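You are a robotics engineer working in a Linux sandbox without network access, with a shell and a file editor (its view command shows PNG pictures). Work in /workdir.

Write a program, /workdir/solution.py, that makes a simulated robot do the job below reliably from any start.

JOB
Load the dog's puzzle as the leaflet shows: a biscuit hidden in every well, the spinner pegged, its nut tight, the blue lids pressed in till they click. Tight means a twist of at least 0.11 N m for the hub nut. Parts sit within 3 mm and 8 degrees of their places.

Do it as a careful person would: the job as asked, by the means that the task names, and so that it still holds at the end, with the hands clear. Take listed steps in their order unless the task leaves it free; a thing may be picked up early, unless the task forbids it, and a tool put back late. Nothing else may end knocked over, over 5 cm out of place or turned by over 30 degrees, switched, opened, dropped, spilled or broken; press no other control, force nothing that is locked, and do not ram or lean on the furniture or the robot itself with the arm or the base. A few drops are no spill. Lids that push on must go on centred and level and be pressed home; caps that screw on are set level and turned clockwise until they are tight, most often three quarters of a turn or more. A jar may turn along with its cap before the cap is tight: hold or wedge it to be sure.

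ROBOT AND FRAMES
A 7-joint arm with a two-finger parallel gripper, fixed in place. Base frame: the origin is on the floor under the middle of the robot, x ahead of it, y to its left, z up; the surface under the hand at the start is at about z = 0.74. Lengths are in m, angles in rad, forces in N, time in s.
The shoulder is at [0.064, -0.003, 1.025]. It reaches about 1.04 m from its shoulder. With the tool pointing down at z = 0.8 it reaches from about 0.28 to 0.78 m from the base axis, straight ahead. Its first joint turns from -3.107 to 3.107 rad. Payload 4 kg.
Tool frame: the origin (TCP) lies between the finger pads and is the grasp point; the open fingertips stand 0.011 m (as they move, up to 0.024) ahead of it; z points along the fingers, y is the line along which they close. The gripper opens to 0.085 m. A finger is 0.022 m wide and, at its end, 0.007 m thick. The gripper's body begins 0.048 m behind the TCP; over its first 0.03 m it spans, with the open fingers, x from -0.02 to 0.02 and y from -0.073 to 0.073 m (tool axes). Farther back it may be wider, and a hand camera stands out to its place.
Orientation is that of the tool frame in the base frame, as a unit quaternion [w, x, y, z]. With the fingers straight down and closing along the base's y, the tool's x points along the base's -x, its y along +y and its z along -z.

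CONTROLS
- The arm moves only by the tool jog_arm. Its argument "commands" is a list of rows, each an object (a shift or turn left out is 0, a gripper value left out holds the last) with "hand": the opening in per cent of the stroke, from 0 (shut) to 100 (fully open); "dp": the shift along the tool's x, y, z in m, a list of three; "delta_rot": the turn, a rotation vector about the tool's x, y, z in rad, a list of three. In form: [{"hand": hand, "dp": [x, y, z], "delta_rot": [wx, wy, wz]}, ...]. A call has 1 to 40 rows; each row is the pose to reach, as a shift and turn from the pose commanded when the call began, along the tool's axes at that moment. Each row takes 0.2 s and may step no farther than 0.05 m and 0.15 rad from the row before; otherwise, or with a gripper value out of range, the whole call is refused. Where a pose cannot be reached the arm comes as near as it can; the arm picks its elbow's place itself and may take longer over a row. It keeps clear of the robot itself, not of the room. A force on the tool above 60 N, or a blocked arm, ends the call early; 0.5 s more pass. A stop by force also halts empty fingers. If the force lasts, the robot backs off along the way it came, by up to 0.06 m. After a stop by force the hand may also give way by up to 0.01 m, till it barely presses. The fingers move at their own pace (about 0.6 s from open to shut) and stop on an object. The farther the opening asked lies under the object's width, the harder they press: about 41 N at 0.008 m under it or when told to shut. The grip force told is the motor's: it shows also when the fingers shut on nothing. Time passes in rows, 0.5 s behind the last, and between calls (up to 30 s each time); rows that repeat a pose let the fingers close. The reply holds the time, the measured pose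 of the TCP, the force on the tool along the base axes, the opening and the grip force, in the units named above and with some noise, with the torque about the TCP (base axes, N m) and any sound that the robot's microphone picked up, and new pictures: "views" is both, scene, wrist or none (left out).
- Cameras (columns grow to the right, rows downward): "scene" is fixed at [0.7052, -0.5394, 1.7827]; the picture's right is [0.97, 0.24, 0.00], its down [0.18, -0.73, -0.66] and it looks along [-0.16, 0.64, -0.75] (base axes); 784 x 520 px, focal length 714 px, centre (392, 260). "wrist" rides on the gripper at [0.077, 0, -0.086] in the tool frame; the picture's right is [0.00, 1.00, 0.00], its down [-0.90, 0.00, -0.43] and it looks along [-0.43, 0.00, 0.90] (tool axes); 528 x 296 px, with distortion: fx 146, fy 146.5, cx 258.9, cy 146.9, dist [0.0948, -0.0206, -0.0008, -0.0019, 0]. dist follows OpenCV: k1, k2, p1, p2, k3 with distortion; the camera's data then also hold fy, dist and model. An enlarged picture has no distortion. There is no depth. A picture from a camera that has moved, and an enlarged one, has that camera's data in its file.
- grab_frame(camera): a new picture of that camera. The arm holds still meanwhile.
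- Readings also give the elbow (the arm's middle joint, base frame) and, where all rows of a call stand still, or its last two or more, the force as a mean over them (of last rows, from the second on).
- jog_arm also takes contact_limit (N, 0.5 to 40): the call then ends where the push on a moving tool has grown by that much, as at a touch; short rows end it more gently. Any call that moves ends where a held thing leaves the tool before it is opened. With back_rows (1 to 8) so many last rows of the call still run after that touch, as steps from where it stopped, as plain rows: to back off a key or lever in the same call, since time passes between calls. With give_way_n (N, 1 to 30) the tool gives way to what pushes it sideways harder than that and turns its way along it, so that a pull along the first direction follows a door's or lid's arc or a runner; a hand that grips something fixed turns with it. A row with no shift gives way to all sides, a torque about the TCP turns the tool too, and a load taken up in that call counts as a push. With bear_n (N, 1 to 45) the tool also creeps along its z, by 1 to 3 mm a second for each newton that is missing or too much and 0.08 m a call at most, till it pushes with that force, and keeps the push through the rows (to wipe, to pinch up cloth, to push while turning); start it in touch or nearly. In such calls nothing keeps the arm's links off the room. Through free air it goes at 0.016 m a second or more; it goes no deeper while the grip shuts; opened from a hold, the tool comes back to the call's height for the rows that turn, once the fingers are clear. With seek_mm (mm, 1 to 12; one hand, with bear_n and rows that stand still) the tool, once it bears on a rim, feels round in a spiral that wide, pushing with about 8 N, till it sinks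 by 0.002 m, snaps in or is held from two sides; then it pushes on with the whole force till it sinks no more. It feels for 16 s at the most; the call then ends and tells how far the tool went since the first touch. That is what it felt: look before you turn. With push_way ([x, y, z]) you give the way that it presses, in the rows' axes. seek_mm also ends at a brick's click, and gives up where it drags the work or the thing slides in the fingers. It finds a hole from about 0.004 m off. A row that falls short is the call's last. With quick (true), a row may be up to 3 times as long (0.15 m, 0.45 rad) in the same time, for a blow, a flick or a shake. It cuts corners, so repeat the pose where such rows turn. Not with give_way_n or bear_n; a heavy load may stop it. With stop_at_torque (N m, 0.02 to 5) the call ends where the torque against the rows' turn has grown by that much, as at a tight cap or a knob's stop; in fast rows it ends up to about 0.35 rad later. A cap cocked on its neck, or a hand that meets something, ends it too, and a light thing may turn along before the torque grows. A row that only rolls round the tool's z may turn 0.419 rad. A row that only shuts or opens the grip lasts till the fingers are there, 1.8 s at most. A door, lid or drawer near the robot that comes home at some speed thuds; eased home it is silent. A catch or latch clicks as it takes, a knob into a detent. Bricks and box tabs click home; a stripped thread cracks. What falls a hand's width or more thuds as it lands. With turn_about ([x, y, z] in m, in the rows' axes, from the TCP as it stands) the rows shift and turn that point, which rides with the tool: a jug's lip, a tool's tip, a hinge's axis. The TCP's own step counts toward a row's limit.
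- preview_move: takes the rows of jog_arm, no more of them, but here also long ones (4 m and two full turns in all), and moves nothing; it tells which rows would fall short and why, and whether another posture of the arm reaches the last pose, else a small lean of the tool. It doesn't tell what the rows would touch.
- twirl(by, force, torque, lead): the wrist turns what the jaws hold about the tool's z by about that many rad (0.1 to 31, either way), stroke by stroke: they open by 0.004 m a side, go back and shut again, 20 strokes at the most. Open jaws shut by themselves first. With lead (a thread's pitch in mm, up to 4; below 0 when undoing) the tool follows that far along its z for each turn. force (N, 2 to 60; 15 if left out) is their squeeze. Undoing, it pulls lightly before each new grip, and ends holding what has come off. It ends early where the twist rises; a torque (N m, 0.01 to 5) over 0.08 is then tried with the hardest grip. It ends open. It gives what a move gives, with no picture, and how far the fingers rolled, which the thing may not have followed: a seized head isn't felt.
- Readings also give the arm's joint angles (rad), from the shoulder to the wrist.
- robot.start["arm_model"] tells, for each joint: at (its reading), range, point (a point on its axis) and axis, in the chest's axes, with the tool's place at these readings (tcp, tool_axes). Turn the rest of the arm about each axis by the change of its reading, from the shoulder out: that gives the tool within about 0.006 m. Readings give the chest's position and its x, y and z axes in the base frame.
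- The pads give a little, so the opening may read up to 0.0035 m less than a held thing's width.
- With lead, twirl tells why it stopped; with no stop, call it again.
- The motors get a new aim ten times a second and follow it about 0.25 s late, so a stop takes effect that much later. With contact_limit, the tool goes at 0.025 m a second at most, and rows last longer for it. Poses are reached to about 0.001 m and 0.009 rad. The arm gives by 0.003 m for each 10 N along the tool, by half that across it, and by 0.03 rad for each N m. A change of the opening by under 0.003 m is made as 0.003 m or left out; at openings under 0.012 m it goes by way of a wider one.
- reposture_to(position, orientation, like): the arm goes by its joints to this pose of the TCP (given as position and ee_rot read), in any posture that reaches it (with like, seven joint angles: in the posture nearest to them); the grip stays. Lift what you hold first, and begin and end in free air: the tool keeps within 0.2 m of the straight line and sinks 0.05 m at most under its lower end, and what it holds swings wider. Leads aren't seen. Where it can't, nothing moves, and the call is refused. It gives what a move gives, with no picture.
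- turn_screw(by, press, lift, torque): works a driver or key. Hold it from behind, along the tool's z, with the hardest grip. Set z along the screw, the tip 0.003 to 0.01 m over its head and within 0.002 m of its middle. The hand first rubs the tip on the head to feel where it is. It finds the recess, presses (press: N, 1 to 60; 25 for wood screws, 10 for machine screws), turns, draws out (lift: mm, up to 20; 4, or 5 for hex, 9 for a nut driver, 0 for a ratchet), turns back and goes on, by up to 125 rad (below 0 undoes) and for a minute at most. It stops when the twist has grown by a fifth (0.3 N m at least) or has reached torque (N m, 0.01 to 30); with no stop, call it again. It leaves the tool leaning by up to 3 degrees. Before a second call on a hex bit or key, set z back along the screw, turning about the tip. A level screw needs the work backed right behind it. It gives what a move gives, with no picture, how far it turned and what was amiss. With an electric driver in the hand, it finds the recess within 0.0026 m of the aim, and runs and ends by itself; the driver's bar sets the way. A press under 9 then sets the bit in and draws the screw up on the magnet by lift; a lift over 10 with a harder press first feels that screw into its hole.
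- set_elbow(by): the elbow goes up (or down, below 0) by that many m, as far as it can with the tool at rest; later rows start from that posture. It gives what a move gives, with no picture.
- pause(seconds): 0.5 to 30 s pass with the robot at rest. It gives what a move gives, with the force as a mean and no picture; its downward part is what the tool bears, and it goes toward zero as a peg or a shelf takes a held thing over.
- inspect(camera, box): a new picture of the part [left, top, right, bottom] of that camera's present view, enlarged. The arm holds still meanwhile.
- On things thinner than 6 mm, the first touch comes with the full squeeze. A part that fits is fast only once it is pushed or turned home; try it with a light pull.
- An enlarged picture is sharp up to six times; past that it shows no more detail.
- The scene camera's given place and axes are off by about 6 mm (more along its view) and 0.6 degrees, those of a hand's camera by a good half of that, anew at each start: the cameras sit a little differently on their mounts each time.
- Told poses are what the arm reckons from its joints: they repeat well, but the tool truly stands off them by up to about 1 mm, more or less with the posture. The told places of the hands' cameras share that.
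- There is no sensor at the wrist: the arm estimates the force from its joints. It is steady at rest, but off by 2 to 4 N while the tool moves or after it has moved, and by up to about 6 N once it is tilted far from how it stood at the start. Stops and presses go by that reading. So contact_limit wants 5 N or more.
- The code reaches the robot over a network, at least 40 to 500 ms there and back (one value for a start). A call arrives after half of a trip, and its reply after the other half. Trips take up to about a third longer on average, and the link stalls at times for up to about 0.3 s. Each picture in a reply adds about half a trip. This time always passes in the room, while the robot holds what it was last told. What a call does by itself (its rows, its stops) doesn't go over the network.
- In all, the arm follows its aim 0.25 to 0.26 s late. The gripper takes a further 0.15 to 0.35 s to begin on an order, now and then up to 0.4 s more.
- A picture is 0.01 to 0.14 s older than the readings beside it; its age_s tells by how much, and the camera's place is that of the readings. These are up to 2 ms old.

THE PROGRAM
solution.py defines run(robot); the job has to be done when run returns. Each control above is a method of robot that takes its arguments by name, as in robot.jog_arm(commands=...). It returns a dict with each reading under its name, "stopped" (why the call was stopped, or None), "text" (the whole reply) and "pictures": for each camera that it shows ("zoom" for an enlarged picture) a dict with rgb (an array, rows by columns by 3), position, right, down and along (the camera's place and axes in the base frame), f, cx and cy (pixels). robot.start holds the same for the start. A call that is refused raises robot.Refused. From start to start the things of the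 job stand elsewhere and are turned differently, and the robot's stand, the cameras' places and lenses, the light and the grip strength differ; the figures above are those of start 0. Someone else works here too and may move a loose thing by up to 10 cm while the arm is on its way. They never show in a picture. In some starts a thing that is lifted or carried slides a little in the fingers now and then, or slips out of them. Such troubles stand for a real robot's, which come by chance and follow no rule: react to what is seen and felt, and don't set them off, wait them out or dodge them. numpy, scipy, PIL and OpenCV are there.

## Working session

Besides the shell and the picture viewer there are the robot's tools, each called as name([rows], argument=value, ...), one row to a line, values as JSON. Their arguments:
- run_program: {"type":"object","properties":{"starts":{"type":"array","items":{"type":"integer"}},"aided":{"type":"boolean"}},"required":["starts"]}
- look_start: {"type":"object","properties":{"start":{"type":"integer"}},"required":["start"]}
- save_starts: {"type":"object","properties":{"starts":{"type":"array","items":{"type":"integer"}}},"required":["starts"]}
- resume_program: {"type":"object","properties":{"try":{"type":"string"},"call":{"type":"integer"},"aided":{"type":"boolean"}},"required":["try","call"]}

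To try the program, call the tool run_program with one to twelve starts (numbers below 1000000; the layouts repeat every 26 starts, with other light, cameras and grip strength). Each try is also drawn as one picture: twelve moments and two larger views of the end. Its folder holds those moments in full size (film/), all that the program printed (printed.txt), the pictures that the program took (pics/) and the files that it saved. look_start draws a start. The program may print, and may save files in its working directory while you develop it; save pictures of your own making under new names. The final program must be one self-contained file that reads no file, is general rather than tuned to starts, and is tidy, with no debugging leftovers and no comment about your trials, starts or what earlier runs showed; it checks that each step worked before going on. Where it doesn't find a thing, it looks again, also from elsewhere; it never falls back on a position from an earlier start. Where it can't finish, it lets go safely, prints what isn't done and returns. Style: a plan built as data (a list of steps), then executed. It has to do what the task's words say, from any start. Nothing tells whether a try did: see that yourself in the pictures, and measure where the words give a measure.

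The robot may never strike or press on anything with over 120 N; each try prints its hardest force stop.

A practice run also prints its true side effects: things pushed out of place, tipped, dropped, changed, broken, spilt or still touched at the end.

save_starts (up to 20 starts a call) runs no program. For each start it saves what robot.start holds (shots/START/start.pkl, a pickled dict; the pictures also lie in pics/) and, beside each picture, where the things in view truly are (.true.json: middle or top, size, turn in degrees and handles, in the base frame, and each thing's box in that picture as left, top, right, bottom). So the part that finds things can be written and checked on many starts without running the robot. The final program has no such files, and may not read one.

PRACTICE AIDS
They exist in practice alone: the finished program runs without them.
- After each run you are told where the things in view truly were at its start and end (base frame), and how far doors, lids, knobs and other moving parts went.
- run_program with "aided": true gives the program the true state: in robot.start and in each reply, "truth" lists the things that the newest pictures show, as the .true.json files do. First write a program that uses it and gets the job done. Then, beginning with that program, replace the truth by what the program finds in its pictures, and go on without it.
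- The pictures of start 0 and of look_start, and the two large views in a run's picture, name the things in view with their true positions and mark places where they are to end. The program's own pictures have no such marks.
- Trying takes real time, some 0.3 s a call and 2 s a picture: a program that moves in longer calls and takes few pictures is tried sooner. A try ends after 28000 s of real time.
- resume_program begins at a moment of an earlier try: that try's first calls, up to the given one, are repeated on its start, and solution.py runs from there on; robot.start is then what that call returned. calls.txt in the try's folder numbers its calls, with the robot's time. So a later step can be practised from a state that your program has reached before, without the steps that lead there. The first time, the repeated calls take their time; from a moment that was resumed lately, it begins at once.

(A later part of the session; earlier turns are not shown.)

```bash
cd /workdir && wc -l src/* && cat src/10_base* src/20_shapes*
```

```text
   87 src/10_base.py
  184 src/20_shapes.py
  302 src/30_vision.py
  136 src/35_find.py
   93 src/36_room.py
  138 src/40_arm.py
  219 src/45_plan.py
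  597 src/50_job.py
   69 src/60_run.py
 1825 total
"""Loads the dog's puzzle as its leaflet shows.

The job is the list of steps that make_plan() builds. Every part is found in pictures, measured from close by with a
fit of its outline, gripped, measured again in the fingers, set into its seat by touch and checked there.
Lengths are in m and angles in rad; a pose is a 4 x 4 matrix.
"""
from contextlib import suppress
from dataclasses import dataclass
from functools import partial
from itertools import combinations

import cv2
import numpy as np
from numpy.linalg import inv, norm
from scipy import ndimage
from scipy.sparse.csgraph import dijkstra
from scipy.spatial.transform import Rotation

MM = 0.001
UP = np.array([0.0, 0.0, 1.0])


class Trouble(Exception):
    """A step did not work out."""


# ---------------------------------------------------------------------------------------------------------- poses

def pose(place=(0, 0, 0), turn=(0, 0, 0)):
    result = np.eye(4)
    result[:3, :3] = cv2.Rodrigues(np.array(turn, float))[0]
    result[:3, 3] = place
    return result


def spin(angle):
    return pose(turn=(0, 0, angle))


def pitch(angle):
    return pose(turn=(0, angle, 0))


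def shifted(frame, by):
    return pose(by) @ frame


def apply(frame, points):
    return np.asarray(points) @ frame[:3, :3].T + frame[:3, 3]


def turn_of(frame):
    return Rotation.from_matrix(frame[:3, :3]).as_rotvec()


def yaw_of(frame):
    return np.arctan2(frame[1, 0] - frame[0, 1], frame[0, 0] + frame[1, 1])


def tilt_of(frame):
    return np.arccos(np.clip(frame[2, 2], -1, 1))


def level_at(frame, z):
    """A level pose at height z with the place and the turn that frame has from above."""
    return pose([*frame[:2, 3], z], (0, 0, yaw_of(frame)))


def apart(a, b):
    """The distance of two poses as seen from above."""
    return norm(a[:2, 3] - b[:2, 3])


def heading(angle):
    return np.array([np.cos(angle), np.sin(angle), 0.0])


def tool_pose(place, yaw, lean=0.0):
    """Fingers down with the camera's side towards yaw, then leant about the line along which they close."""
    return pose(place, (0, 0, yaw)) @ pose(turn=(np.pi, 0, 0)) @ pitch(lean)


def hand_yaw(tool):
    """The direction of the camera's side."""
    return np.arctan2(tool[0, 1], -tool[1, 1])


# --------------------------------------------------------------------------------------------------------- shapes

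def lathe(*profile):
    """The corners of a convex turned piece, from (radius, height) pairs in mm."""
    angles = np.arange(48) * np.pi / 24
    return np.vstack([np.c_[r * np.cos(angles), r * np.sin(angles), np.full(48, z)] for r, z in profile]) * MM


def prism(sides, *profile):
    """The corners of a prism with blunt edges, from (flat's distance, corner's distance, height) in mm."""
    corners = []
    for flat, corner, z in profile:
        half = min(np.arccos(flat / corner), np.pi / sides)
        corners += [corner * heading(2 * np.pi * k / sides + side * half) + z * UP
                    for k in range(sides) for side in (-1, 1)]
    return np.array(corners) * MM


def block(x, y, z):
    return np.array([[a, b, c] for a in x for b in y for c in z])


def circle(x, y, z, radius):
    """Points on a rim given in mm, each with the direction away from its middle."""
    outward = np.array([heading(a) for a in np.linspace(0, 2 * np.pi, int(16 + 1.5 * radius), endpoint=False)])
    return np.c_[(np.array([x, y, z]) + radius * outward) * MM, outward]


def rectangle(x, y, half_x, half_y, way):
    """Points on a rectangle given in mm, each with the direction out of it (way 1) or into it (way -1)."""
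    rows = []
    for side in (-1, 1):
        rows += [[(x + t) * MM, (y + side * half_y) * MM, 0, 0, side * way, 0] for t in np.arange(3 - half_x, half_x - 2, 5)]
        rows += [[(x + side * half_x) * MM, (y + t) * MM, 0, side * way, 0, 0] for t in np.arange(3 - half_y, half_y - 2, 5)]
    return np.array(rows)


@dataclass(frozen=True)
class Handle:
    """Where the fingers take a part."""
    waist: float            # the height along its axis
    width: float            # its width there
    reach: float            # how far below that point the fingertips go


def handle(*millimetres):
    return Handle(*np.array(millimetres) * MM)


@dataclass(frozen=True, eq=False)
class Kind:
    """A kind of part. Its frame lies in the middle of its underside, z up."""
    name: str
    solids: tuple           # convex pieces
    radius: float
    height: float
    colour: tuple           # log of red over green, and of green over blue
    tint: tuple             # weights of log red, green and blue whose sum is higher on the part than round it
    contrast: float         # by how much at least
    face: float             # the height of what shows most of it from above
    standing: Handle
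    lying: Handle           # for a part that has tipped over
    tilts: tuple            # at which it can lie on a flat top, other than upright
    sides: int = 0          # how many turns of it look alike; 0 for a round part
    rims: tuple = ()        # rims that show in its top
    most_lean: float = 1.7  # of the fingers against its axis, when it is set in


KNOB = (lathe((7.6, 11), (7.6, 17)), lathe((7.6, 17), (8.8, 24), (8.8, 29), (7, 31)))
BISCUIT = Kind(
    'biscuit', (lathe((10.3, 0), (11.9, 2), (11.9, 13), (10.3, 15)),), 12 * MM, 15 * MM,
    colour=(0.35, 0.46), tint=(0.4, 0.4, 0.2), contrast=0.02, face=15 * MM,
    standing=handle(7.5, 24, 4), lying=handle(7.5, 24, 4), tilts=(1.57,), rims=(circle(0, 0, 15, 10.4),))
SPINNER = Kind(
    'spinner', (lathe((55, 0), (55.8, 0.8), (55.8, 9.2), (55, 10)), lathe((15, 10), (15, 25))), 56 * MM, 25 * MM,
    colour=(-0.48, 0.1), tint=(-1, 1, 0), contrast=0.15, face=10 * MM,
    standing=handle(18, 30, 5.5), lying=handle(18, 30, 5.5), tilts=(), sides=1,
    rims=(circle(0, -38, 9.7, 7.3), circle(0, 35, 9.7, 13.1), circle(0, 0, 25, 5.4)))
PEG = Kind(
    'peg', (lathe((6, 0), (6.8, 1), (6.8, 26.5)), lathe((10.4, 26.3), (10.4, 42.3), (9.7, 43))), 10.5 * MM, 43 * MM,
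    colour=(0.64, 0.18), tint=(1, -1, 0), contrast=0.1, face=38 * MM,
    standing=handle(34, 21, 5), lying=handle(34, 21, 10), tilts=(1.5, np.pi))
NUT = Kind(
    'nut', (lathe((7.3, 0), (7.3, 5.3)), prism(6, (13.6, 14.8, 5.3), (13.6, 14.8, 15.5), (12.3, 13.3, 16.9))),
    15 * MM, 17 * MM, colour=(0.1, 0.08), tint=(-1.5, 0, 0.7), contrast=0.1, face=15 * MM,
    standing=handle(10.5, 29.5, 5.5), lying=handle(10.5, 29.5, 10), tilts=(1.57, np.pi), sides=6, most_lean=0.06)
SLIDER = Kind(
    'slider', (prism(4, (19.7, 27, 0), (19.7, 27, 10.5), (18.9, 26, 11.3)), *KNOB), 27 * MM, 31 * MM,
    colour=(0.18, 0.58), tint=(0, 1, -1), contrast=0.1, face=11 * MM,
    standing=handle(25, 17.6, 10), lying=handle(5.5, 39.4, 10), tilts=(1.57, 2.06), sides=4)
LID = Kind(
    'blue lid', (lathe((18.75, 0), (18.75, 10.6), (18, 11.4)), *KNOB), 19 * MM, 31 * MM,
    colour=(-0.15, -0.23), tint=(-1, 0, 1), contrast=0.2, face=11 * MM,
    standing=handle(25, 17.6, 10), lying=handle(5.5, 37.5, 10), tilts=(1.57, 2.06), most_lean=0.4)
KINDS = (SPINNER, SLIDER, LID, PEG, NUT, BISCUIT)

# The board's frame lies in the middle of its top, x along it towards the lids' end. Its layout is in mm.
BOARD_HALF = np.array([140, 78]) * MM
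BOARD_THICKNESS = 33.7 * MM
BOARD_TOP = 0.74 + BOARD_THICKNESS      # about
STUD = (-72, 0)
PEG_HOLE = (-72, -38)
SPINNER_WELLS = ((-107, 0), (-37, 0))
TRACK_WELLS = ((25.5, 40), (104.5, 40))
LID_WELLS = ((18, -40), (65, -40), (112, -40))
STUD_SOLID = lathe((5, 0), (5, 25), (3, 35)) + np.array([*STUD, 0]) * MM
BOARD_EDGES = np.vstack(
    [rectangle(0, 0, 140.1, 78.1, -1), rectangle(65, 40, 59.9, 20.4, 1), circle(*PEG_HOLE, 0, 7.3)]
    + [circle(*well, 0, 14.3) for well in SPINNER_WELLS]
    + [circle(*well, -8, 14.3) for well in TRACK_WELLS + LID_WELLS]
    + [circle(*well, 0, 19.4) for well in LID_WELLS])


def board_solid(board):
    return apply(board, block((-BOARD_HALF[0], BOARD_HALF[0]), (-BOARD_HALF[1], BOARD_HALF[1]), (-BOARD_THICKNESS, 0)))


@dataclass(eq=False)
class Part:
    kind: Kind
    pose: np.ndarray
    share: float = 1.0      # of its edges that were found where they belong
    handle: Handle = None

    def __post_init__(self):
        self.handle = self.handle or (self.kind.lying if tilt_of(self.pose) > 1.3 else self.kind.standing)

    def solids(self):
        return [apply(self.pose, solid) for solid in self.kind.solids]

    def middle(self):
        return apply(self.pose, UP * self.kind.height / 2)

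    def bottom(self):
        return np.vstack(self.solids())[:, 2].min()

    def moved(self, by):
        return Part(self.kind, by @ self.pose, self.share, self.handle)

    def upright(self):
        return tilt_of(self.pose) < 0.13

    def is_at(self, other):
        way, kind = self.middle() - other.middle(), self.kind
        return kind is other.kind and norm(way[:2]) < 1.2 * kind.radius and abs(way[2]) < 0.85 * kind.height

    def surroundings(self, margin=12 * MM):
        half = np.array([-1, 1]) * (self.kind.radius + margin)
        return self.middle() + block(half, half, np.array([-0.5, 0.5]) * self.kind.height)


def fingertip(gap):
    """How far the fingertips stand ahead of the TCP at this opening."""
    return np.sqrt(0.0572 ** 2 - (gap / 2 - 0.0049) ** 2) - 0.0327


def hand_solids(gap):
    """The pieces of the hand that its own camera sees, in the tool's frame."""
    tip, inner = fingertip(gap), gap / 2
    pieces = [block((-0.022, 0.03), (-0.04, 0.04), (-0.06, -0.048))]
    for side in (-1, 1):
        pad = block((-0.0115, 0.0115), side * np.array([inner, inner + 0.008]), (tip - 0.04, tip))
        link = block((-0.014, 0.014), side * np.array([inner + 0.005, inner + 0.016]), (tip - 0.045, tip - 0.013))
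        knuckle = np.vstack([block((-0.02, 0.02), side * np.array([inner, inner + 0.03]), [tip - 0.04]),
                             block((-0.02, 0.02), side * np.array([0.008, 0.075]), [-0.06])])
        pieces += [pad, link, knuckle]
    return pieces


def hand_balls(gap):
    """Balls (x, y, z, radius) that cover the hand and the wrist, in the tool's frame."""
    tip, inner = fingertip(gap), gap / 2
    balls = [(0, 0, -0.068, 0.03), (0.085, 0, -0.1, 0.027), (0.055, 0, -0.115, 0.022), (-0.047, 0, -0.108, 0.025),
             (0, 0, -0.3095, 0.065)]
    balls += [(0, 0, -z, 0.048) for z in np.arange(0.115, 0.3, 0.03)]
    for side in (-1, 1):
        for x in (-0.007, 0, 0.007):
            balls += [(x, side * (inner + 0.0035), tip - back, 0.004) for back in (0.004, 0.011)]
            balls += [(x, side * (inner + 0.008), tip - back, 0.008) for back in (0.021, 0.032)]
        balls += [(0, side * (inner + 0.016), tip - 0.046, 0.018), (0, side * (0.036 + inner / 2), -0.045, 0.019),
                  (0, side * 0.054, -0.068, 0.021), (0.06, side * 0.028, -0.15, 0.025)]
    return np.array(balls)
```

```bash
cd /workdir && cat src/30_vision*
```

```text
# ----------------------------------------------------------------------------------------- pictures and edge fits

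DRIFT = 0.4 * MM        # how far the arm's errors may shift a thing from one picture to another


class Mount:
    """Where a camera sits in the frame that carries it."""

    def __init__(self, frame):
        self.frame = frame


def told_camera(picture):
    frame = pose(picture['position'])
    frame[:3, :3] = Rotation.from_matrix(np.c_[picture['right'], picture['down'], picture['along']]).as_matrix()
    return frame


class View:
    """A picture without distortion. The hand's camera is carried by the tool, the scene camera by the base."""

    def __init__(self, picture, mount, carrier=np.eye(4), hidden_by=()):
        self.rgb = np.asarray(picture['rgb'])
        self.focal = float(picture['f'])
        self.centre = np.array([picture['cx'], picture['cy']], float)
        self.mount, self.carrier = mount, carrier
        smooth = cv2.GaussianBlur(self.rgb.astype(np.float32), (0, 0), 0.8)
        self.planes, self.log = cv2.split(smooth), np.log(smooth + 25)
        self.hand_mask = self.cover(hidden_by, 3)

    def camera(self):
        return self.carrier @ self.mount.frame

    def project(self, points):
        seen = apply(inv(self.camera()), points)
        return self.centre + self.focal * seen[..., :2] / np.maximum(seen[..., 2:], 0.005)

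    def scale(self, point):
        """Pixels for a metre at this point."""
        return self.focal / max(apply(inv(self.camera()), point)[2], 0.02)

    def on_level(self, pixel, z):
        """The point at height z that this pixel shows."""
        camera = self.camera()
        ray = camera[:3, :3] @ np.r_[(np.asarray(pixel) - self.centre) / self.focal, 1]
        return camera[:3, 3] + ray * (z - camera[2, 3]) / ray[2]

    def cover(self, solids, margin=0):
        """The mask of what these convex pieces cover."""
        mask = np.zeros(self.rgb.shape[:2], np.uint8)
        for solid in solids:
            hull = cv2.convexHull(np.clip(self.project(solid), -4000, 4000).round().astype(np.int32))
            cv2.fillConvexPoly(mask, hull, 1)
        return cv2.dilate(mask, np.ones((2 * margin + 1,) * 2, np.uint8))

    def hidden(self, covered_by=()):
        """The mask of the hand and of these pieces."""
        return self.hand_mask | self.cover(covered_by, 3) if len(covered_by) else self.hand_mask

    def channel(self, tint):
        return self.log @ np.array(tint, np.float32)


def sample(image, pixels, outside=np.nan):
    return ndimage.map_coordinates(image, [pixels[..., 1], pixels[..., 0]], order=1, cval=outside, output=float)


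def rim_samples(view, frame, rims):
    """Rim points (in frame), their pixels, and the picture's direction across the rim."""
    points, outward = rims[:, :3], rims[:, 3:]
    pixels = view.project(apply(frame, points))
    along = view.project(apply(frame, points + 1e-4 * np.cross(UP, outward))) - pixels
    across = np.c_[along[:, 1], -along[:, 0]] / (norm(along, axis=1)[:, None] + 1e-12)
    away = view.project(apply(frame, points + 1e-4 * outward)) - pixels
    return points, pixels, across * np.sign((across * away).sum(1))[:, None]


def outline_samples(view, frame, solids):
    """The like for the outline of convex pieces, with the directions pointing into them."""
    corners = [view.project(apply(frame, solid)).astype(np.float32) for solid in solids]
    hulls = [cv2.convexHull(c, returnPoints=False).ravel() for c in corners]
    found = []
    for solid, corner, first in zip(solids, corners, hulls):
        second = np.roll(first, -1)
        step = corner[second] - corner[first]
        length = norm(step, axis=1) + 1e-6
        run = np.r_[0, np.cumsum(length)]
        at = np.linspace(0, run[-1], int(np.clip(run[-1] / 4, 40, 160)), endpoint=False)
        edge = np.searchsorted(run, at, 'right') - 1
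        share = ((at - run[edge]) / length[edge])[:, None]
        points = solid[first[edge]] * (1 - share) + solid[second[edge]] * share
        pixels = view.project(apply(frame, points))
        free = np.ones(len(at), bool)
        for other, hull in zip(corners, hulls):
            if other is not corner:
                free &= [cv2.pointPolygonTest(other[hull], (float(u), float(v)), True) < -1 for u, v in pixels]
        found.append((points[free], pixels[free], (np.c_[-step[edge, 1], step[edge, 0]] / length[edge, None])[free]))
    return [np.concatenate(column) for column in zip(*found)]


@dataclass
class Edges:
    """Model points matched to the edges of one picture."""
    view: View
    points: np.ndarray
    across: np.ndarray
    found_at: np.ndarray
    visible: int

    def misses(self, frame):
        return (self.view.project(apply(frame, self.points)) * self.across).sum(1) - self.found_at

    def share(self, frame):
        return (abs(self.misses(frame)) < max(1.0, 0.35 * MM * self.view.scale(frame[:3, 3]))).sum() / max(self.visible, 30)


def sharpen(view, pixels, across):
    """How far across from these pixels the colour changes fastest: that is where an edge lies, on any ground."""
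    offsets = np.arange(-5, 6) / 2
    line = pixels[:, None] + offsets[None, :, None] * across[:, None]
    beside = across[:, None, ::-1] * (1, -1)
    colours = [sample(plane, line - beside, 0) + sample(plane, line + beside, 0) for plane in view.planes]
    change = norm(np.gradient(colours, axis=2), axis=0)
    best = (change * np.exp(-(offsets / 3) ** 2)).argmax(axis=1).clip(1, len(offsets) - 2)
    before, peak, after = (change[np.arange(len(best)), best + k] for k in (-1, 0, 1))
    return offsets[best] + 0.25 * np.clip((before - after) / (before - 2 * peak + after - 1e-9), -1, 1)


def match_edges(view, image, samples, hidden, reach, least, signed=True):
    """Looks across each sample, reach pixels either way, for the steepest rise of the image."""
    points, pixels, across = samples
    offsets = np.arange(-2 * np.ceil(reach), 2 * np.ceil(reach) + 1) / 2
    line = pixels[:, None] + offsets[None, :, None] * across[:, None]
    visible = sample(hidden, pixels, 1) == 0
    left, right = (sample(image, line + side * across[:, None, ::-1] * (1, -1)) for side in (-1, 1))
    slope = np.gradient(left + right, axis=1)
    slope = np.nan_to_num(slope if signed else abs(slope)) * (sample(hidden, line, 1) == 0)
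    peaks = slope > least + 0.75 * abs(left - right)
    peaks[:, 1:-1] &= (slope[:, 1:-1] >= slope[:, :-2]) & (slope[:, 1:-1] > slope[:, 2:])
    peaks[:, [0, -1]] = False
    offset = offsets[np.argmax(peaks * slope * (1 - 0.5 * (offsets / offsets[-1]) ** 2), axis=1)]
    offset = offset + sharpen(view, pixels + offset[:, None] * across, across)
    good = visible & peaks.any(axis=1)
    return Edges(view, points[good], across[good], ((pixels * across).sum(1) + offset)[good], int(visible.sum()))


def board_matcher(view, covered_by=()):
    """A function that matches the board's rims in this picture, for a pose and a reach in m."""
    image = view.channel((0, 0.7, 0.3))

    def match(frame, reach):
        hidden = view.hidden([*covered_by, apply(frame, STUD_SOLID)])
        return match_edges(view, image, rim_samples(view, frame, BOARD_EDGES), hidden,
                           max(2.5, reach * view.scale(frame[:3, 3])), 0.015)
    return match


def part_matcher(view, kind, floor=0.0):
    """The like for a part's outline above a floor and for the near side of its rims.

    A biscuit may be lighter or darker than the table.
    """
    image = view.channel(kind.tint)

    def match(frame, reach):
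        outline = outline_samples(view, frame, kind.solids)
        samples = [[column[apply(frame, outline[0])[:, 2] > floor] for column in outline]]
        eye = apply(inv(frame), view.camera()[:3, 3])
        for rim in kind.rims if eye[2] > kind.height else ():
            found = rim_samples(view, frame, rim[rim[:, 3:] @ eye > 0])
            over = view.cover([apply(frame, solid) for solid in kind.solids if solid[:, 2].max() > rim[0, 2] + 1 * MM], 2)
            samples.append([column[sample(over, found[1], 1) == 0] for column in found])
        return match_edges(view, image, [np.concatenate(column) for column in zip(*samples)], view.hidden(),
                           max(2.5, reach * view.scale(frame[:3, 3])), 0.01, signed=kind is not BISCUIT)
    return match


def top_matcher(view, kind):
    """The like for the top of a biscuit in a well, which is lighter than the gap round it."""
    image = -view.channel(kind.tint)

    def match(frame, reach):
        return match_edges(view, image, rim_samples(view, frame, kind.rims[0]), view.hidden(),
                           max(2.5, reach * view.scale(frame[:3, 3])), 0.015)
    return match


def solve(misses, start, spreads, tolerance):
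    """Robust Gauss-Newton steps; spreads tell how far each unknown may be expected to lie from zero."""
    x = start.copy()
    slopes = np.stack([misses(x + step) for step in 1e-6 * np.eye(len(x))], axis=1)
    slopes = (slopes - misses(x)[:, None]) / 1e-6
    for _ in range(4):
        miss = misses(x)
        weights = 0.5 / (1 + (miss / tolerance) ** 2)
        x -= np.linalg.solve(slopes.T @ (weights[:, None] * slopes) + np.diag(spreads ** -2.0),
                             slopes.T @ (weights * miss) + x / spreads ** 2)
    return x


def fit_edges(matchers, placing, spreads, reaches):
    """Fits unknowns to edges; placing(unknowns) gives the thing's pose as each picture shows it.

    Returns the unknowns and, for each picture, the share of the visible edges that lie on the model.
    """
    x = np.zeros(len(spreads))
    for reach in reaches:
        frames = placing(x)
        edges = [match(frame, reach) for match, frame in zip(matchers, frames)]
        x = solve(lambda trial: np.concatenate([e.misses(frame) for e, frame in zip(edges, placing(trial))]),
                  x, spreads, max(0.6, 0.25 * reach * edges[0].view.scale(frames[0][:3, 3])))
    return x, np.array([e.share(frame) for e, frame in zip(edges, placing(x))])


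def fit_pose(matchers, guess, spreads, reaches, axes=None):
    """The pose as the last picture shows it, and the shares. The spreads are of a shift and a turn along axes (a pose)."""
    axes = guess if axes is None else axes
    rest = inv(axes) @ guess

    def placing(x):
        frame = axes @ pose(x[:3], x[3:6]) @ rest
        return [shifted(frame, drift) for drift in x[6:].reshape(-1, 3)] + [frame]

    x, shares = fit_edges(matchers, placing, np.r_[spreads, np.full(3 * len(matchers) - 3, DRIFT)], reaches)
    return placing(x)[-1], shares


def fit_mount(views, board):
    """Fits the board's pose along with the camera's place on the hand, which is updated. Returns it and the shares."""
    cameras = [view.camera() for view in views]

    def placing(x):
        return [camera @ inv(camera @ pose(x[6:9], x[9:12])) @ shifted(board @ pose(x[:3], x[3:6]), drift)
                for camera, drift in zip(cameras, x[12:].reshape(-1, 3))]

    spreads = np.r_[0.02, 0.02, 0.001, 0.003, 0.003, 0.1, [0.005] * 3, [0.01] * 3, [DRIFT] * 3 * len(views)]
    x, shares = fit_edges([board_matcher(view) for view in views], placing, spreads, np.array([10, 7, 5, 3, 2, 1, 1]) * MM)
    views[0].mount.frame = views[0].mount.frame @ pose(x[6:9], x[9:12])
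    return board @ pose(x[:3], x[3:6]), shares


class Grid:
    """A square piece of a level plane, as seen from above: rows run along y, columns along x."""

    def __init__(self, middle, half, cell):
        self.corner, self.cell = np.asarray(middle[:2]) - half, cell
        self.size = int(round(2 * half / cell)) + 1
        self.xy = self.corner + cell * np.stack(np.meshgrid(*[np.arange(self.size)] * 2), axis=-1)

    def cells(self, points):
        return (np.asarray(points)[..., :2] - self.corner) / self.cell

    def warp(self, view, image, z, outside=0):
        """The image of a view as it would lie on the plane at height z."""
        camera = inv(view.camera())
        onto = np.c_[camera[:3, 0] * self.cell, camera[:3, 1] * self.cell, apply(camera, np.r_[self.corner, z])]
        lens = np.array([[view.focal, 0, view.centre[0]], [0, view.focal, view.centre[1]], [0, 0, 1]])
        top = cv2.warpPerspective(image, lens @ onto, (self.size,) * 2, flags=cv2.INTER_LINEAR | cv2.WARP_INVERSE_MAP,
                                  borderMode=cv2.BORDER_REPLICATE if outside is None else cv2.BORDER_CONSTANT,
                                  borderValue=outside or 0)
        if outside is not None:
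            steps = np.arange(self.size)
            top[onto[2, 0] * steps + onto[2, 1] * steps[:, None] + onto[2, 2] <= 0] = outside
        return top

    def seen(self, view, z, covered_by=()):
        free = 1 - view.hidden(covered_by)
        return self.warp(view, free.astype(np.float32), z) > 0.99


def board_pattern(cell, yaw):
    """The board from above, light with dark wells on a darker ground."""
    half = int(0.17 / cell)
    grid = Grid((0, 0), half * cell, cell)
    xy = grid.xy @ spin(yaw)[:2, :2]
    beyond = (abs(xy) - BOARD_HALF).max(axis=-1)
    pattern = np.where(beyond < 0, 1.0, 0.0)
    for spot, radius in [(w, 14) for w in SPINNER_WELLS + TRACK_WELLS] + [(w, 17) for w in LID_WELLS] + [(PEG_HOLE, 7)]:
        pattern[norm(xy - np.array(spot) * MM, axis=-1) < radius * MM] = 0
    region = beyond < 0.012
    pattern = (pattern - ndimage.gaussian_filter(pattern, 0.012 / cell)) * region
    pattern[region] -= pattern[region].mean()
    return pattern.astype(np.float32)


def search_board(view, z, middle, half, covered_by=()):
    """The pose at which the board fits this picture best, and the share of its edges that do."""
    grid = Grid(middle, half, 4 * MM)
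    top = grid.warp(view, view.channel((0, 0.7, 0.3)), z, None)
    detail = np.tanh((top - cv2.GaussianBlur(top, (0, 0), 3)) / 0.12) * grid.seen(view, z, covered_by)
    guesses = []
    for yaw in np.arange(0, 2 * np.pi, np.pi / 45):
        score = cv2.filter2D(detail.astype(np.float32), -1, board_pattern(grid.cell, yaw), borderType=cv2.BORDER_CONSTANT)
        _, best, _, (column, row) = cv2.minMaxLoc(score)
        guesses.append((best, pose([*grid.xy[row, column], z], (0, 0, yaw))))
    guesses.sort(key=lambda guess: -guess[0])
    fits = [fit_pose([board_matcher(view, covered_by)], guess, (0.02, 0.02, 0.01, 0.01, 0.01, 0.1),
                     np.array([8, 5, 3, 2, 1]) * MM) for _, guess in guesses[:5]]
    frame, shares = max(fits, key=lambda fit: fit[1][0])
    return frame, shares[0]
```

```bash
cd /workdir && cat src/35_find* src/36_room*
```

```text
# -------------------------------------------------------------------------------------------------- finding parts

BAKED = (1, 0.8, -1)                # the tint that tells a biscuit's top from wood
WHITE = np.array([0.08, 0.06])      # its colour in the room's light


def spot_parts(kind, views, grid, level, covered_by):
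    """Spots that stand out all round as such a part would, the clearest first."""
    total, count = np.zeros((2, grid.size, grid.size))
    face = level + kind.face
    tint, margin = (BAKED, 2 * MM) if kind is BISCUIT else (kind.tint, 4 * MM)
    ring = (kind.radius + margin) / grid.cell * np.array([heading(a)[1::-1] for a in np.arange(12) * np.pi / 6])
    disc = cv2.getStructuringElement(cv2.MORPH_ELLIPSE, (2 * int(0.8 * kind.radius / grid.cell) + 1,) * 2)
    for view in views:
        top = grid.warp(view, view.channel(tint), face, None)
        seen = ndimage.minimum_filter(grid.seen(view, face, covered_by), int(min(1.5 * kind.radius, 0.03) / grid.cell))
        around = np.sort([np.roll(top, tuple(step), (0, 1)) for step in ring.round().astype(int)], axis=0)
        total += seen * (cv2.filter2D(top, -1, disc / disc.sum()) - around[-6:-2].mean(axis=0))
        count += seen
    score = total / np.maximum(count + 0.5, 1)
    peaks = (score == ndimage.maximum_filter(score, int(2.5 * kind.radius / grid.cell))) & (score > kind.contrast)
    return grid.xy[peaks][np.argsort(-score[peaks])]


def resting(kind, xy, level, tilt=0.0, towards=0.0, twist=0.0):
    """A part that rests on a level with its middle over xy, tipped towards a direction."""
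    frame = spin(towards) @ pitch(tilt) @ spin(twist)
    middle = apply(frame, UP * kind.height / 2)
    lowest = apply(frame, np.vstack(kind.solids))[:, 2].min()
    return Part(kind, shifted(frame, (xy[0] - middle[0], xy[1] - middle[1], level - lowest)))


def showing(views, part):
    """Those of the views that show this part free of the hand and the picture's border."""
    corners = block((-1, 1), (-1, 1), [0]) * min(0.7 * part.kind.radius, 13 * MM) + part.middle()
    return [view for view in views if sample(view.hidden(), view.project(corners), 1).max() == 0]


def has_colour(part, views, floor=0.0):
    """Whether the pictures show the part's colour, paler or deeper, where it is taken to be and above a floor."""
    solids = [np.maximum(solid, (-np.inf, -np.inf, floor)) for solid in part.solids()]
    logs = np.vstack([view.log[view.cover(solids) > view.hidden()] for view in views])
    shades = WHITE + np.linspace(0.75, 2, 11)[:, None] * (part.kind.colour - WHITE)
    return len(logs) > 0 and norm(np.median(-np.diff(logs), axis=0) - shades, axis=1).min() < 0.2


def clearest(parts):
    return max(parts, key=lambda part: part.share)


def refit(guess, views, slack, sink, tip, matcher=part_matcher):
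    """Fits a part that may lie off the guess by about slack sideways, sink in height and tip in its tilt."""
    kind = guess.kind
    turn = 0.3 if kind.sides or not guess.upright() else 1e-4
    frame, shares = fit_pose([matcher(view, kind) for view in views], guess.pose, (slack, slack, sink, tip, tip, turn),
                             np.r_[np.geomspace(1.3 * slack, 1 * MM, 4), 0.8 * MM], pose(guess.middle()))
    return Part(kind, frame, shares.mean())


def turns_of(part, views):
    """The turns of a part about its own axis that are worth a fit: for the spinner, that which shows its holes."""
    kind = part.kind
    if kind is not SPINNER:
        yaws = np.arange(0, 2 * np.pi / kind.sides, 0.4) if kind.sides else [0]
        return [Part(kind, part.pose @ spin(yaw)) for yaw in yaws]
    holes = np.vstack([rim[:, :3] - rim[:, 3:] * inward for rim in kind.rims[:2] for inward in (3 * MM, 6 * MM)])
    frames = [part.pose @ spin(yaw) for yaw in np.arange(0, 2 * np.pi, 0.04)]
    points, paleness = np.array([apply(frame, holes) for frame in frames]), 0
    for view in views:
        green = sample(np.where(view.hidden(), np.nan, view.channel(kind.tint)), view.project(points))
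        if np.isfinite(green).any():
            paleness += np.nansum(np.nanmedian(green) - green, axis=1)
    return [Part(kind, frames[np.argmax(paleness)])]


def fit_upright(kind, views, xy, level):
    guess = resting(kind, xy, level)
    sink = 4 * MM if kind is BISCUIT else 1 * MM
    if kind in (SPINNER, PEG):
        guess = refit(guess, views, 12 * MM, sink, 0.002)
    return clearest(refit(turned, views, 5 * MM, sink, 0.002) for turned in turns_of(guess, views))


def fit_resting(kind, views, xy, level):
    """Fits a part near xy on a level, whether it stands, leans on something or lies."""
    flat = fit_upright(kind, views, xy, level)
    if kind is NUT:
        over = clearest(refit(resting(kind, xy, level, np.pi, way), views, 5 * MM, 1 * MM, 0.002) for way in (0, 0.35, 0.7))
        flat = max(flat, over, key=lambda part: part.share - 50 * abs(part.bottom() - level) + 0.02 * part.upright())
    if flat.share > 0.8:
        return flat
    ways, fits = np.arange(10) * np.pi / 5, []
    for way in ways:
        leaning = resting(kind, xy, level, 0.4 if kind is BISCUIT else 0.25, way, yaw_of(flat.pose) - way)
        fits.append(refit(leaning, views, 6 * MM, 3 * MM, 0.25))
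        fits += [refit(resting(kind, xy, level, tilt, way), views, 6 * MM, 1 * MM, 0.01) for tilt in kind.tilts]
    tipped = refit(clearest(fits), views, 2 * MM, 1 * MM, 0.03)
    if kind is BISCUIT and tilt_of(tipped.pose) > np.pi / 2:
        tipped.pose = tipped.pose @ pose(kind.height * UP, (np.pi, 0, 0))
    return tipped if tipped.share > flat.share + 0.08 and -3 * MM < tipped.bottom() - level < 9 * MM else flat


def find_parts(kind, views, grid, level, covered_by, tipped):
    """Parts of this kind that the pictures show on a level; with tipped, also those that don't stand upright."""
    found = []
    for rank, xy in enumerate(spot_parts(kind, views, grid, level, covered_by)[:40 if kind is BISCUIT else 12]):
        guess = resting(kind, xy, level)
        near = showing(views, guess)
        if near and (kind is PEG or has_colour(guess, near)):
            part = (fit_resting if tipped and rank < 12 else fit_upright)(kind, near, xy, level)
            if part.share > (0.42 if part.upright() else 0.55) and has_colour(part, near):
                found.append(part)
    return found


def fit_held(guess, view, slide, tip):
    """Fits a part given in the tool's frame, which may have slid along the pads and tipped between them."""
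    kind = guess.kind
    axes = view.carrier @ pose(apply(guess.pose, guess.handle.waist * UP))
    frame, shares = fit_pose([part_matcher(view, kind)], view.carrier @ guess.pose,
                             (max(slide, 1 * MM), 1 * MM, slide, 0.003, tip, 0.05 if kind.sides else 1e-4),
                             np.geomspace(max(slide, 2 * MM), 0.8 * MM, 5), axes)
    return Part(kind, inv(view.carrier) @ frame, shares[0], guess.handle)


def find_slide(held, view):
    """The part in the fingers, however it has slid or tipped there."""
    waist = pose(apply(held.pose, held.handle.waist * UP))
    found = fit_held(held, view, 3 * MM, 0.05)
    if found.share > 0.8:
        return found
    other = clearest(fit_held(held.moved(waist @ pose((x * MM, 0, z * MM), (0, tip, 0)) @ inv(waist)), view, 4 * MM, 0.15)
                     for x, z in ((0, 0), (0, 6), (-5, 3), (5, 3)) for tip in (0, -0.3, 0.3))
    return other if other.share > found.share + 0.08 else found


# ------------------------------------------------------------------------------------------------------ obstacles

REDNESS, LIGHTNESS = (1, -1, 0), (0.4, 0.4, 0.2)


def outside(*beyond):
    """The distance from a body, given how far a point lies beyond each of its bounds; below zero inside."""
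    return norm(np.clip(beyond, 0, None), axis=0) + np.max(beyond, axis=0).clip(None, 0)


@dataclass
class Slab:
    """A wall, or a card that leans back. Its frame stands in the middle of its foot, with x pointing out of it."""
    foot: np.ndarray
    half_length: float
    slope: float

    def distances(self, points):
        x, y, z = apply(inv(self.foot), points).T
        ahead, beside = x * np.sin(self.slope) + z * np.cos(self.slope), abs(y) - self.half_length
        return outside(ahead, beside)

    def solid(self):
        back, top = -0.3 * np.cos(self.slope), 0.3 * np.sin(self.slope)
        return apply(self.foot, [(x, y, z) for x, z in ((0, 0), (back, top)) for y in (-self.half_length, self.half_length)])


def slope_of(views, foot, half_length):
    """The slope at which the pictures agree on what is printed behind a foot line; upright where they never do."""
    along, up = np.meshgrid(np.arange(-half_length, half_length, 3 * MM), np.arange(0.02, 0.17, 3 * MM))
    lights = [np.where(view.hidden(), np.nan, view.channel(LIGHTNESS)) for view in views]
    best = (0.45, np.pi / 2)
    for slope in np.radians(np.arange(40, 85, 1.5)):
        points = apply(foot, np.stack([-up * np.cos(slope), along, up * np.sin(slope)], axis=-1))
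        faces = [sample(light, view.project(points)) for view, light in zip(views, lights)]
        faces = [face - ndimage.gaussian_filter(face, 3, truncate=2) for face in faces]
        pairs = np.hstack([np.array([a.ravel(), b.ravel()]) for a, b in combinations(faces, 2)])
        pairs = pairs[:, np.isfinite(pairs).all(axis=0)]
        if pairs.shape[1] > 500 and pairs.std() > 0.04:
            best = max(best, (np.corrcoef(pairs)[0, 1], slope))
    return best[1]


def find_slabs(views, board):
    """Walls and cards, from the long straight lines at which the table gives way to something pale in all pictures."""
    table = board[2, 3] - BOARD_THICKNESS
    grid = Grid(board[:3, 3], 0.66, 3 * MM)
    tops = [[np.where(grid.seen(view, table, [board_solid(board)]), grid.warp(view, view.channel(tint), table), np.nan)
             .astype(np.float32) for tint in (REDNESS, LIGHTNESS)] for view in views]
    middle = (grid.size - 1) / 2
    lines = []
    for degrees in np.arange(0, 360):
        turn = cv2.getRotationMatrix2D((middle, middle), float(degrees), 1)
        steps = []
        for top in tops:
            red, light = (cv2.warpAffine(image, turn, image.shape, flags=cv2.INTER_NEAREST, borderValue=np.nan) for image in top)
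            steps.append(np.minimum(np.roll(red, -2, 1) - np.roll(red, 2, 1), np.roll(light, 5, 1) - np.roll(light, -5, 1) + 0.05))
        step = np.nan_to_num(np.fmin.reduce(steps)).clip(0, 0.2)[:, :int(middle)]
        step[:, :6] = 0
        column = step.sum(axis=0).argmax()
        rows = ndimage.binary_closing(ndimage.binary_opening(step[:, column] > 0.07, np.ones(4)), np.ones(25))
        runs, count = ndimage.label(rows)
        if count:
            run = np.flatnonzero(runs == np.bincount(runs)[1:].argmax() + 1)
            offset = (np.array([column, run.mean(), middle]) - middle) * grid.cell
            foot = pose([*board[:2, 3], table], (0, 0, np.radians(degrees))) @ pose(offset)
            lines.append((step[run, column].sum(), foot, len(run) * grid.cell / 2))
    slabs = []
    for _, foot, half_length in sorted(lines, key=lambda found: -found[0]):
        if half_length > 0.13 and all(slab.distances(foot[None, :3, 3])[0] > 0.03 for slab in slabs):
            slope = slope_of(views, foot, half_length)
            slabs.append(Slab(foot, half_length + (0.015 if slope < np.pi / 2 else 0.2), slope))
    return slabs


def find_jars(views, board):
    """Open jars as (x, y, radius, top), from their pale rims, which line up in the pictures at the right height."""
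    table = board[2, 3] - BOARD_THICKNESS
    grid = Grid(board[:3, 3], 0.66, 3 * MM)
    distance = np.hypot(*np.mgrid[-15:16, -15:16]) * grid.cell
    on, off = (np.exp(-((abs(distance - 0.024) - away) / 0.003) ** 2) for away in (0, 0.009))
    ring = on / on.sum() - off / off.sum()
    levels = table + np.arange(0.08, 0.15, 0.004)
    scores = []
    for level in levels:
        ridges = [cv2.morphologyEx(grid.warp(view, view.channel((-0.3, 0, 1)), level, None), cv2.MORPH_TOPHAT, np.ones((5, 5)))
                  .clip(0, 0.15) * grid.seen(view, level) for view in views]
        scores.append(np.sort([cv2.filter2D(ridge, -1, ring) for ridge in ridges], axis=0)[-2])
    best, level = np.max(scores, axis=0), levels[np.argmax(scores, axis=0)]
    peaks = (best == ndimage.maximum_filter(best, 31)) & (best > 0.05)
    return [(x, y, 0.036, top + 0.005) for (x, y), top in zip(grid.xy[peaks], level[peaks])]
```

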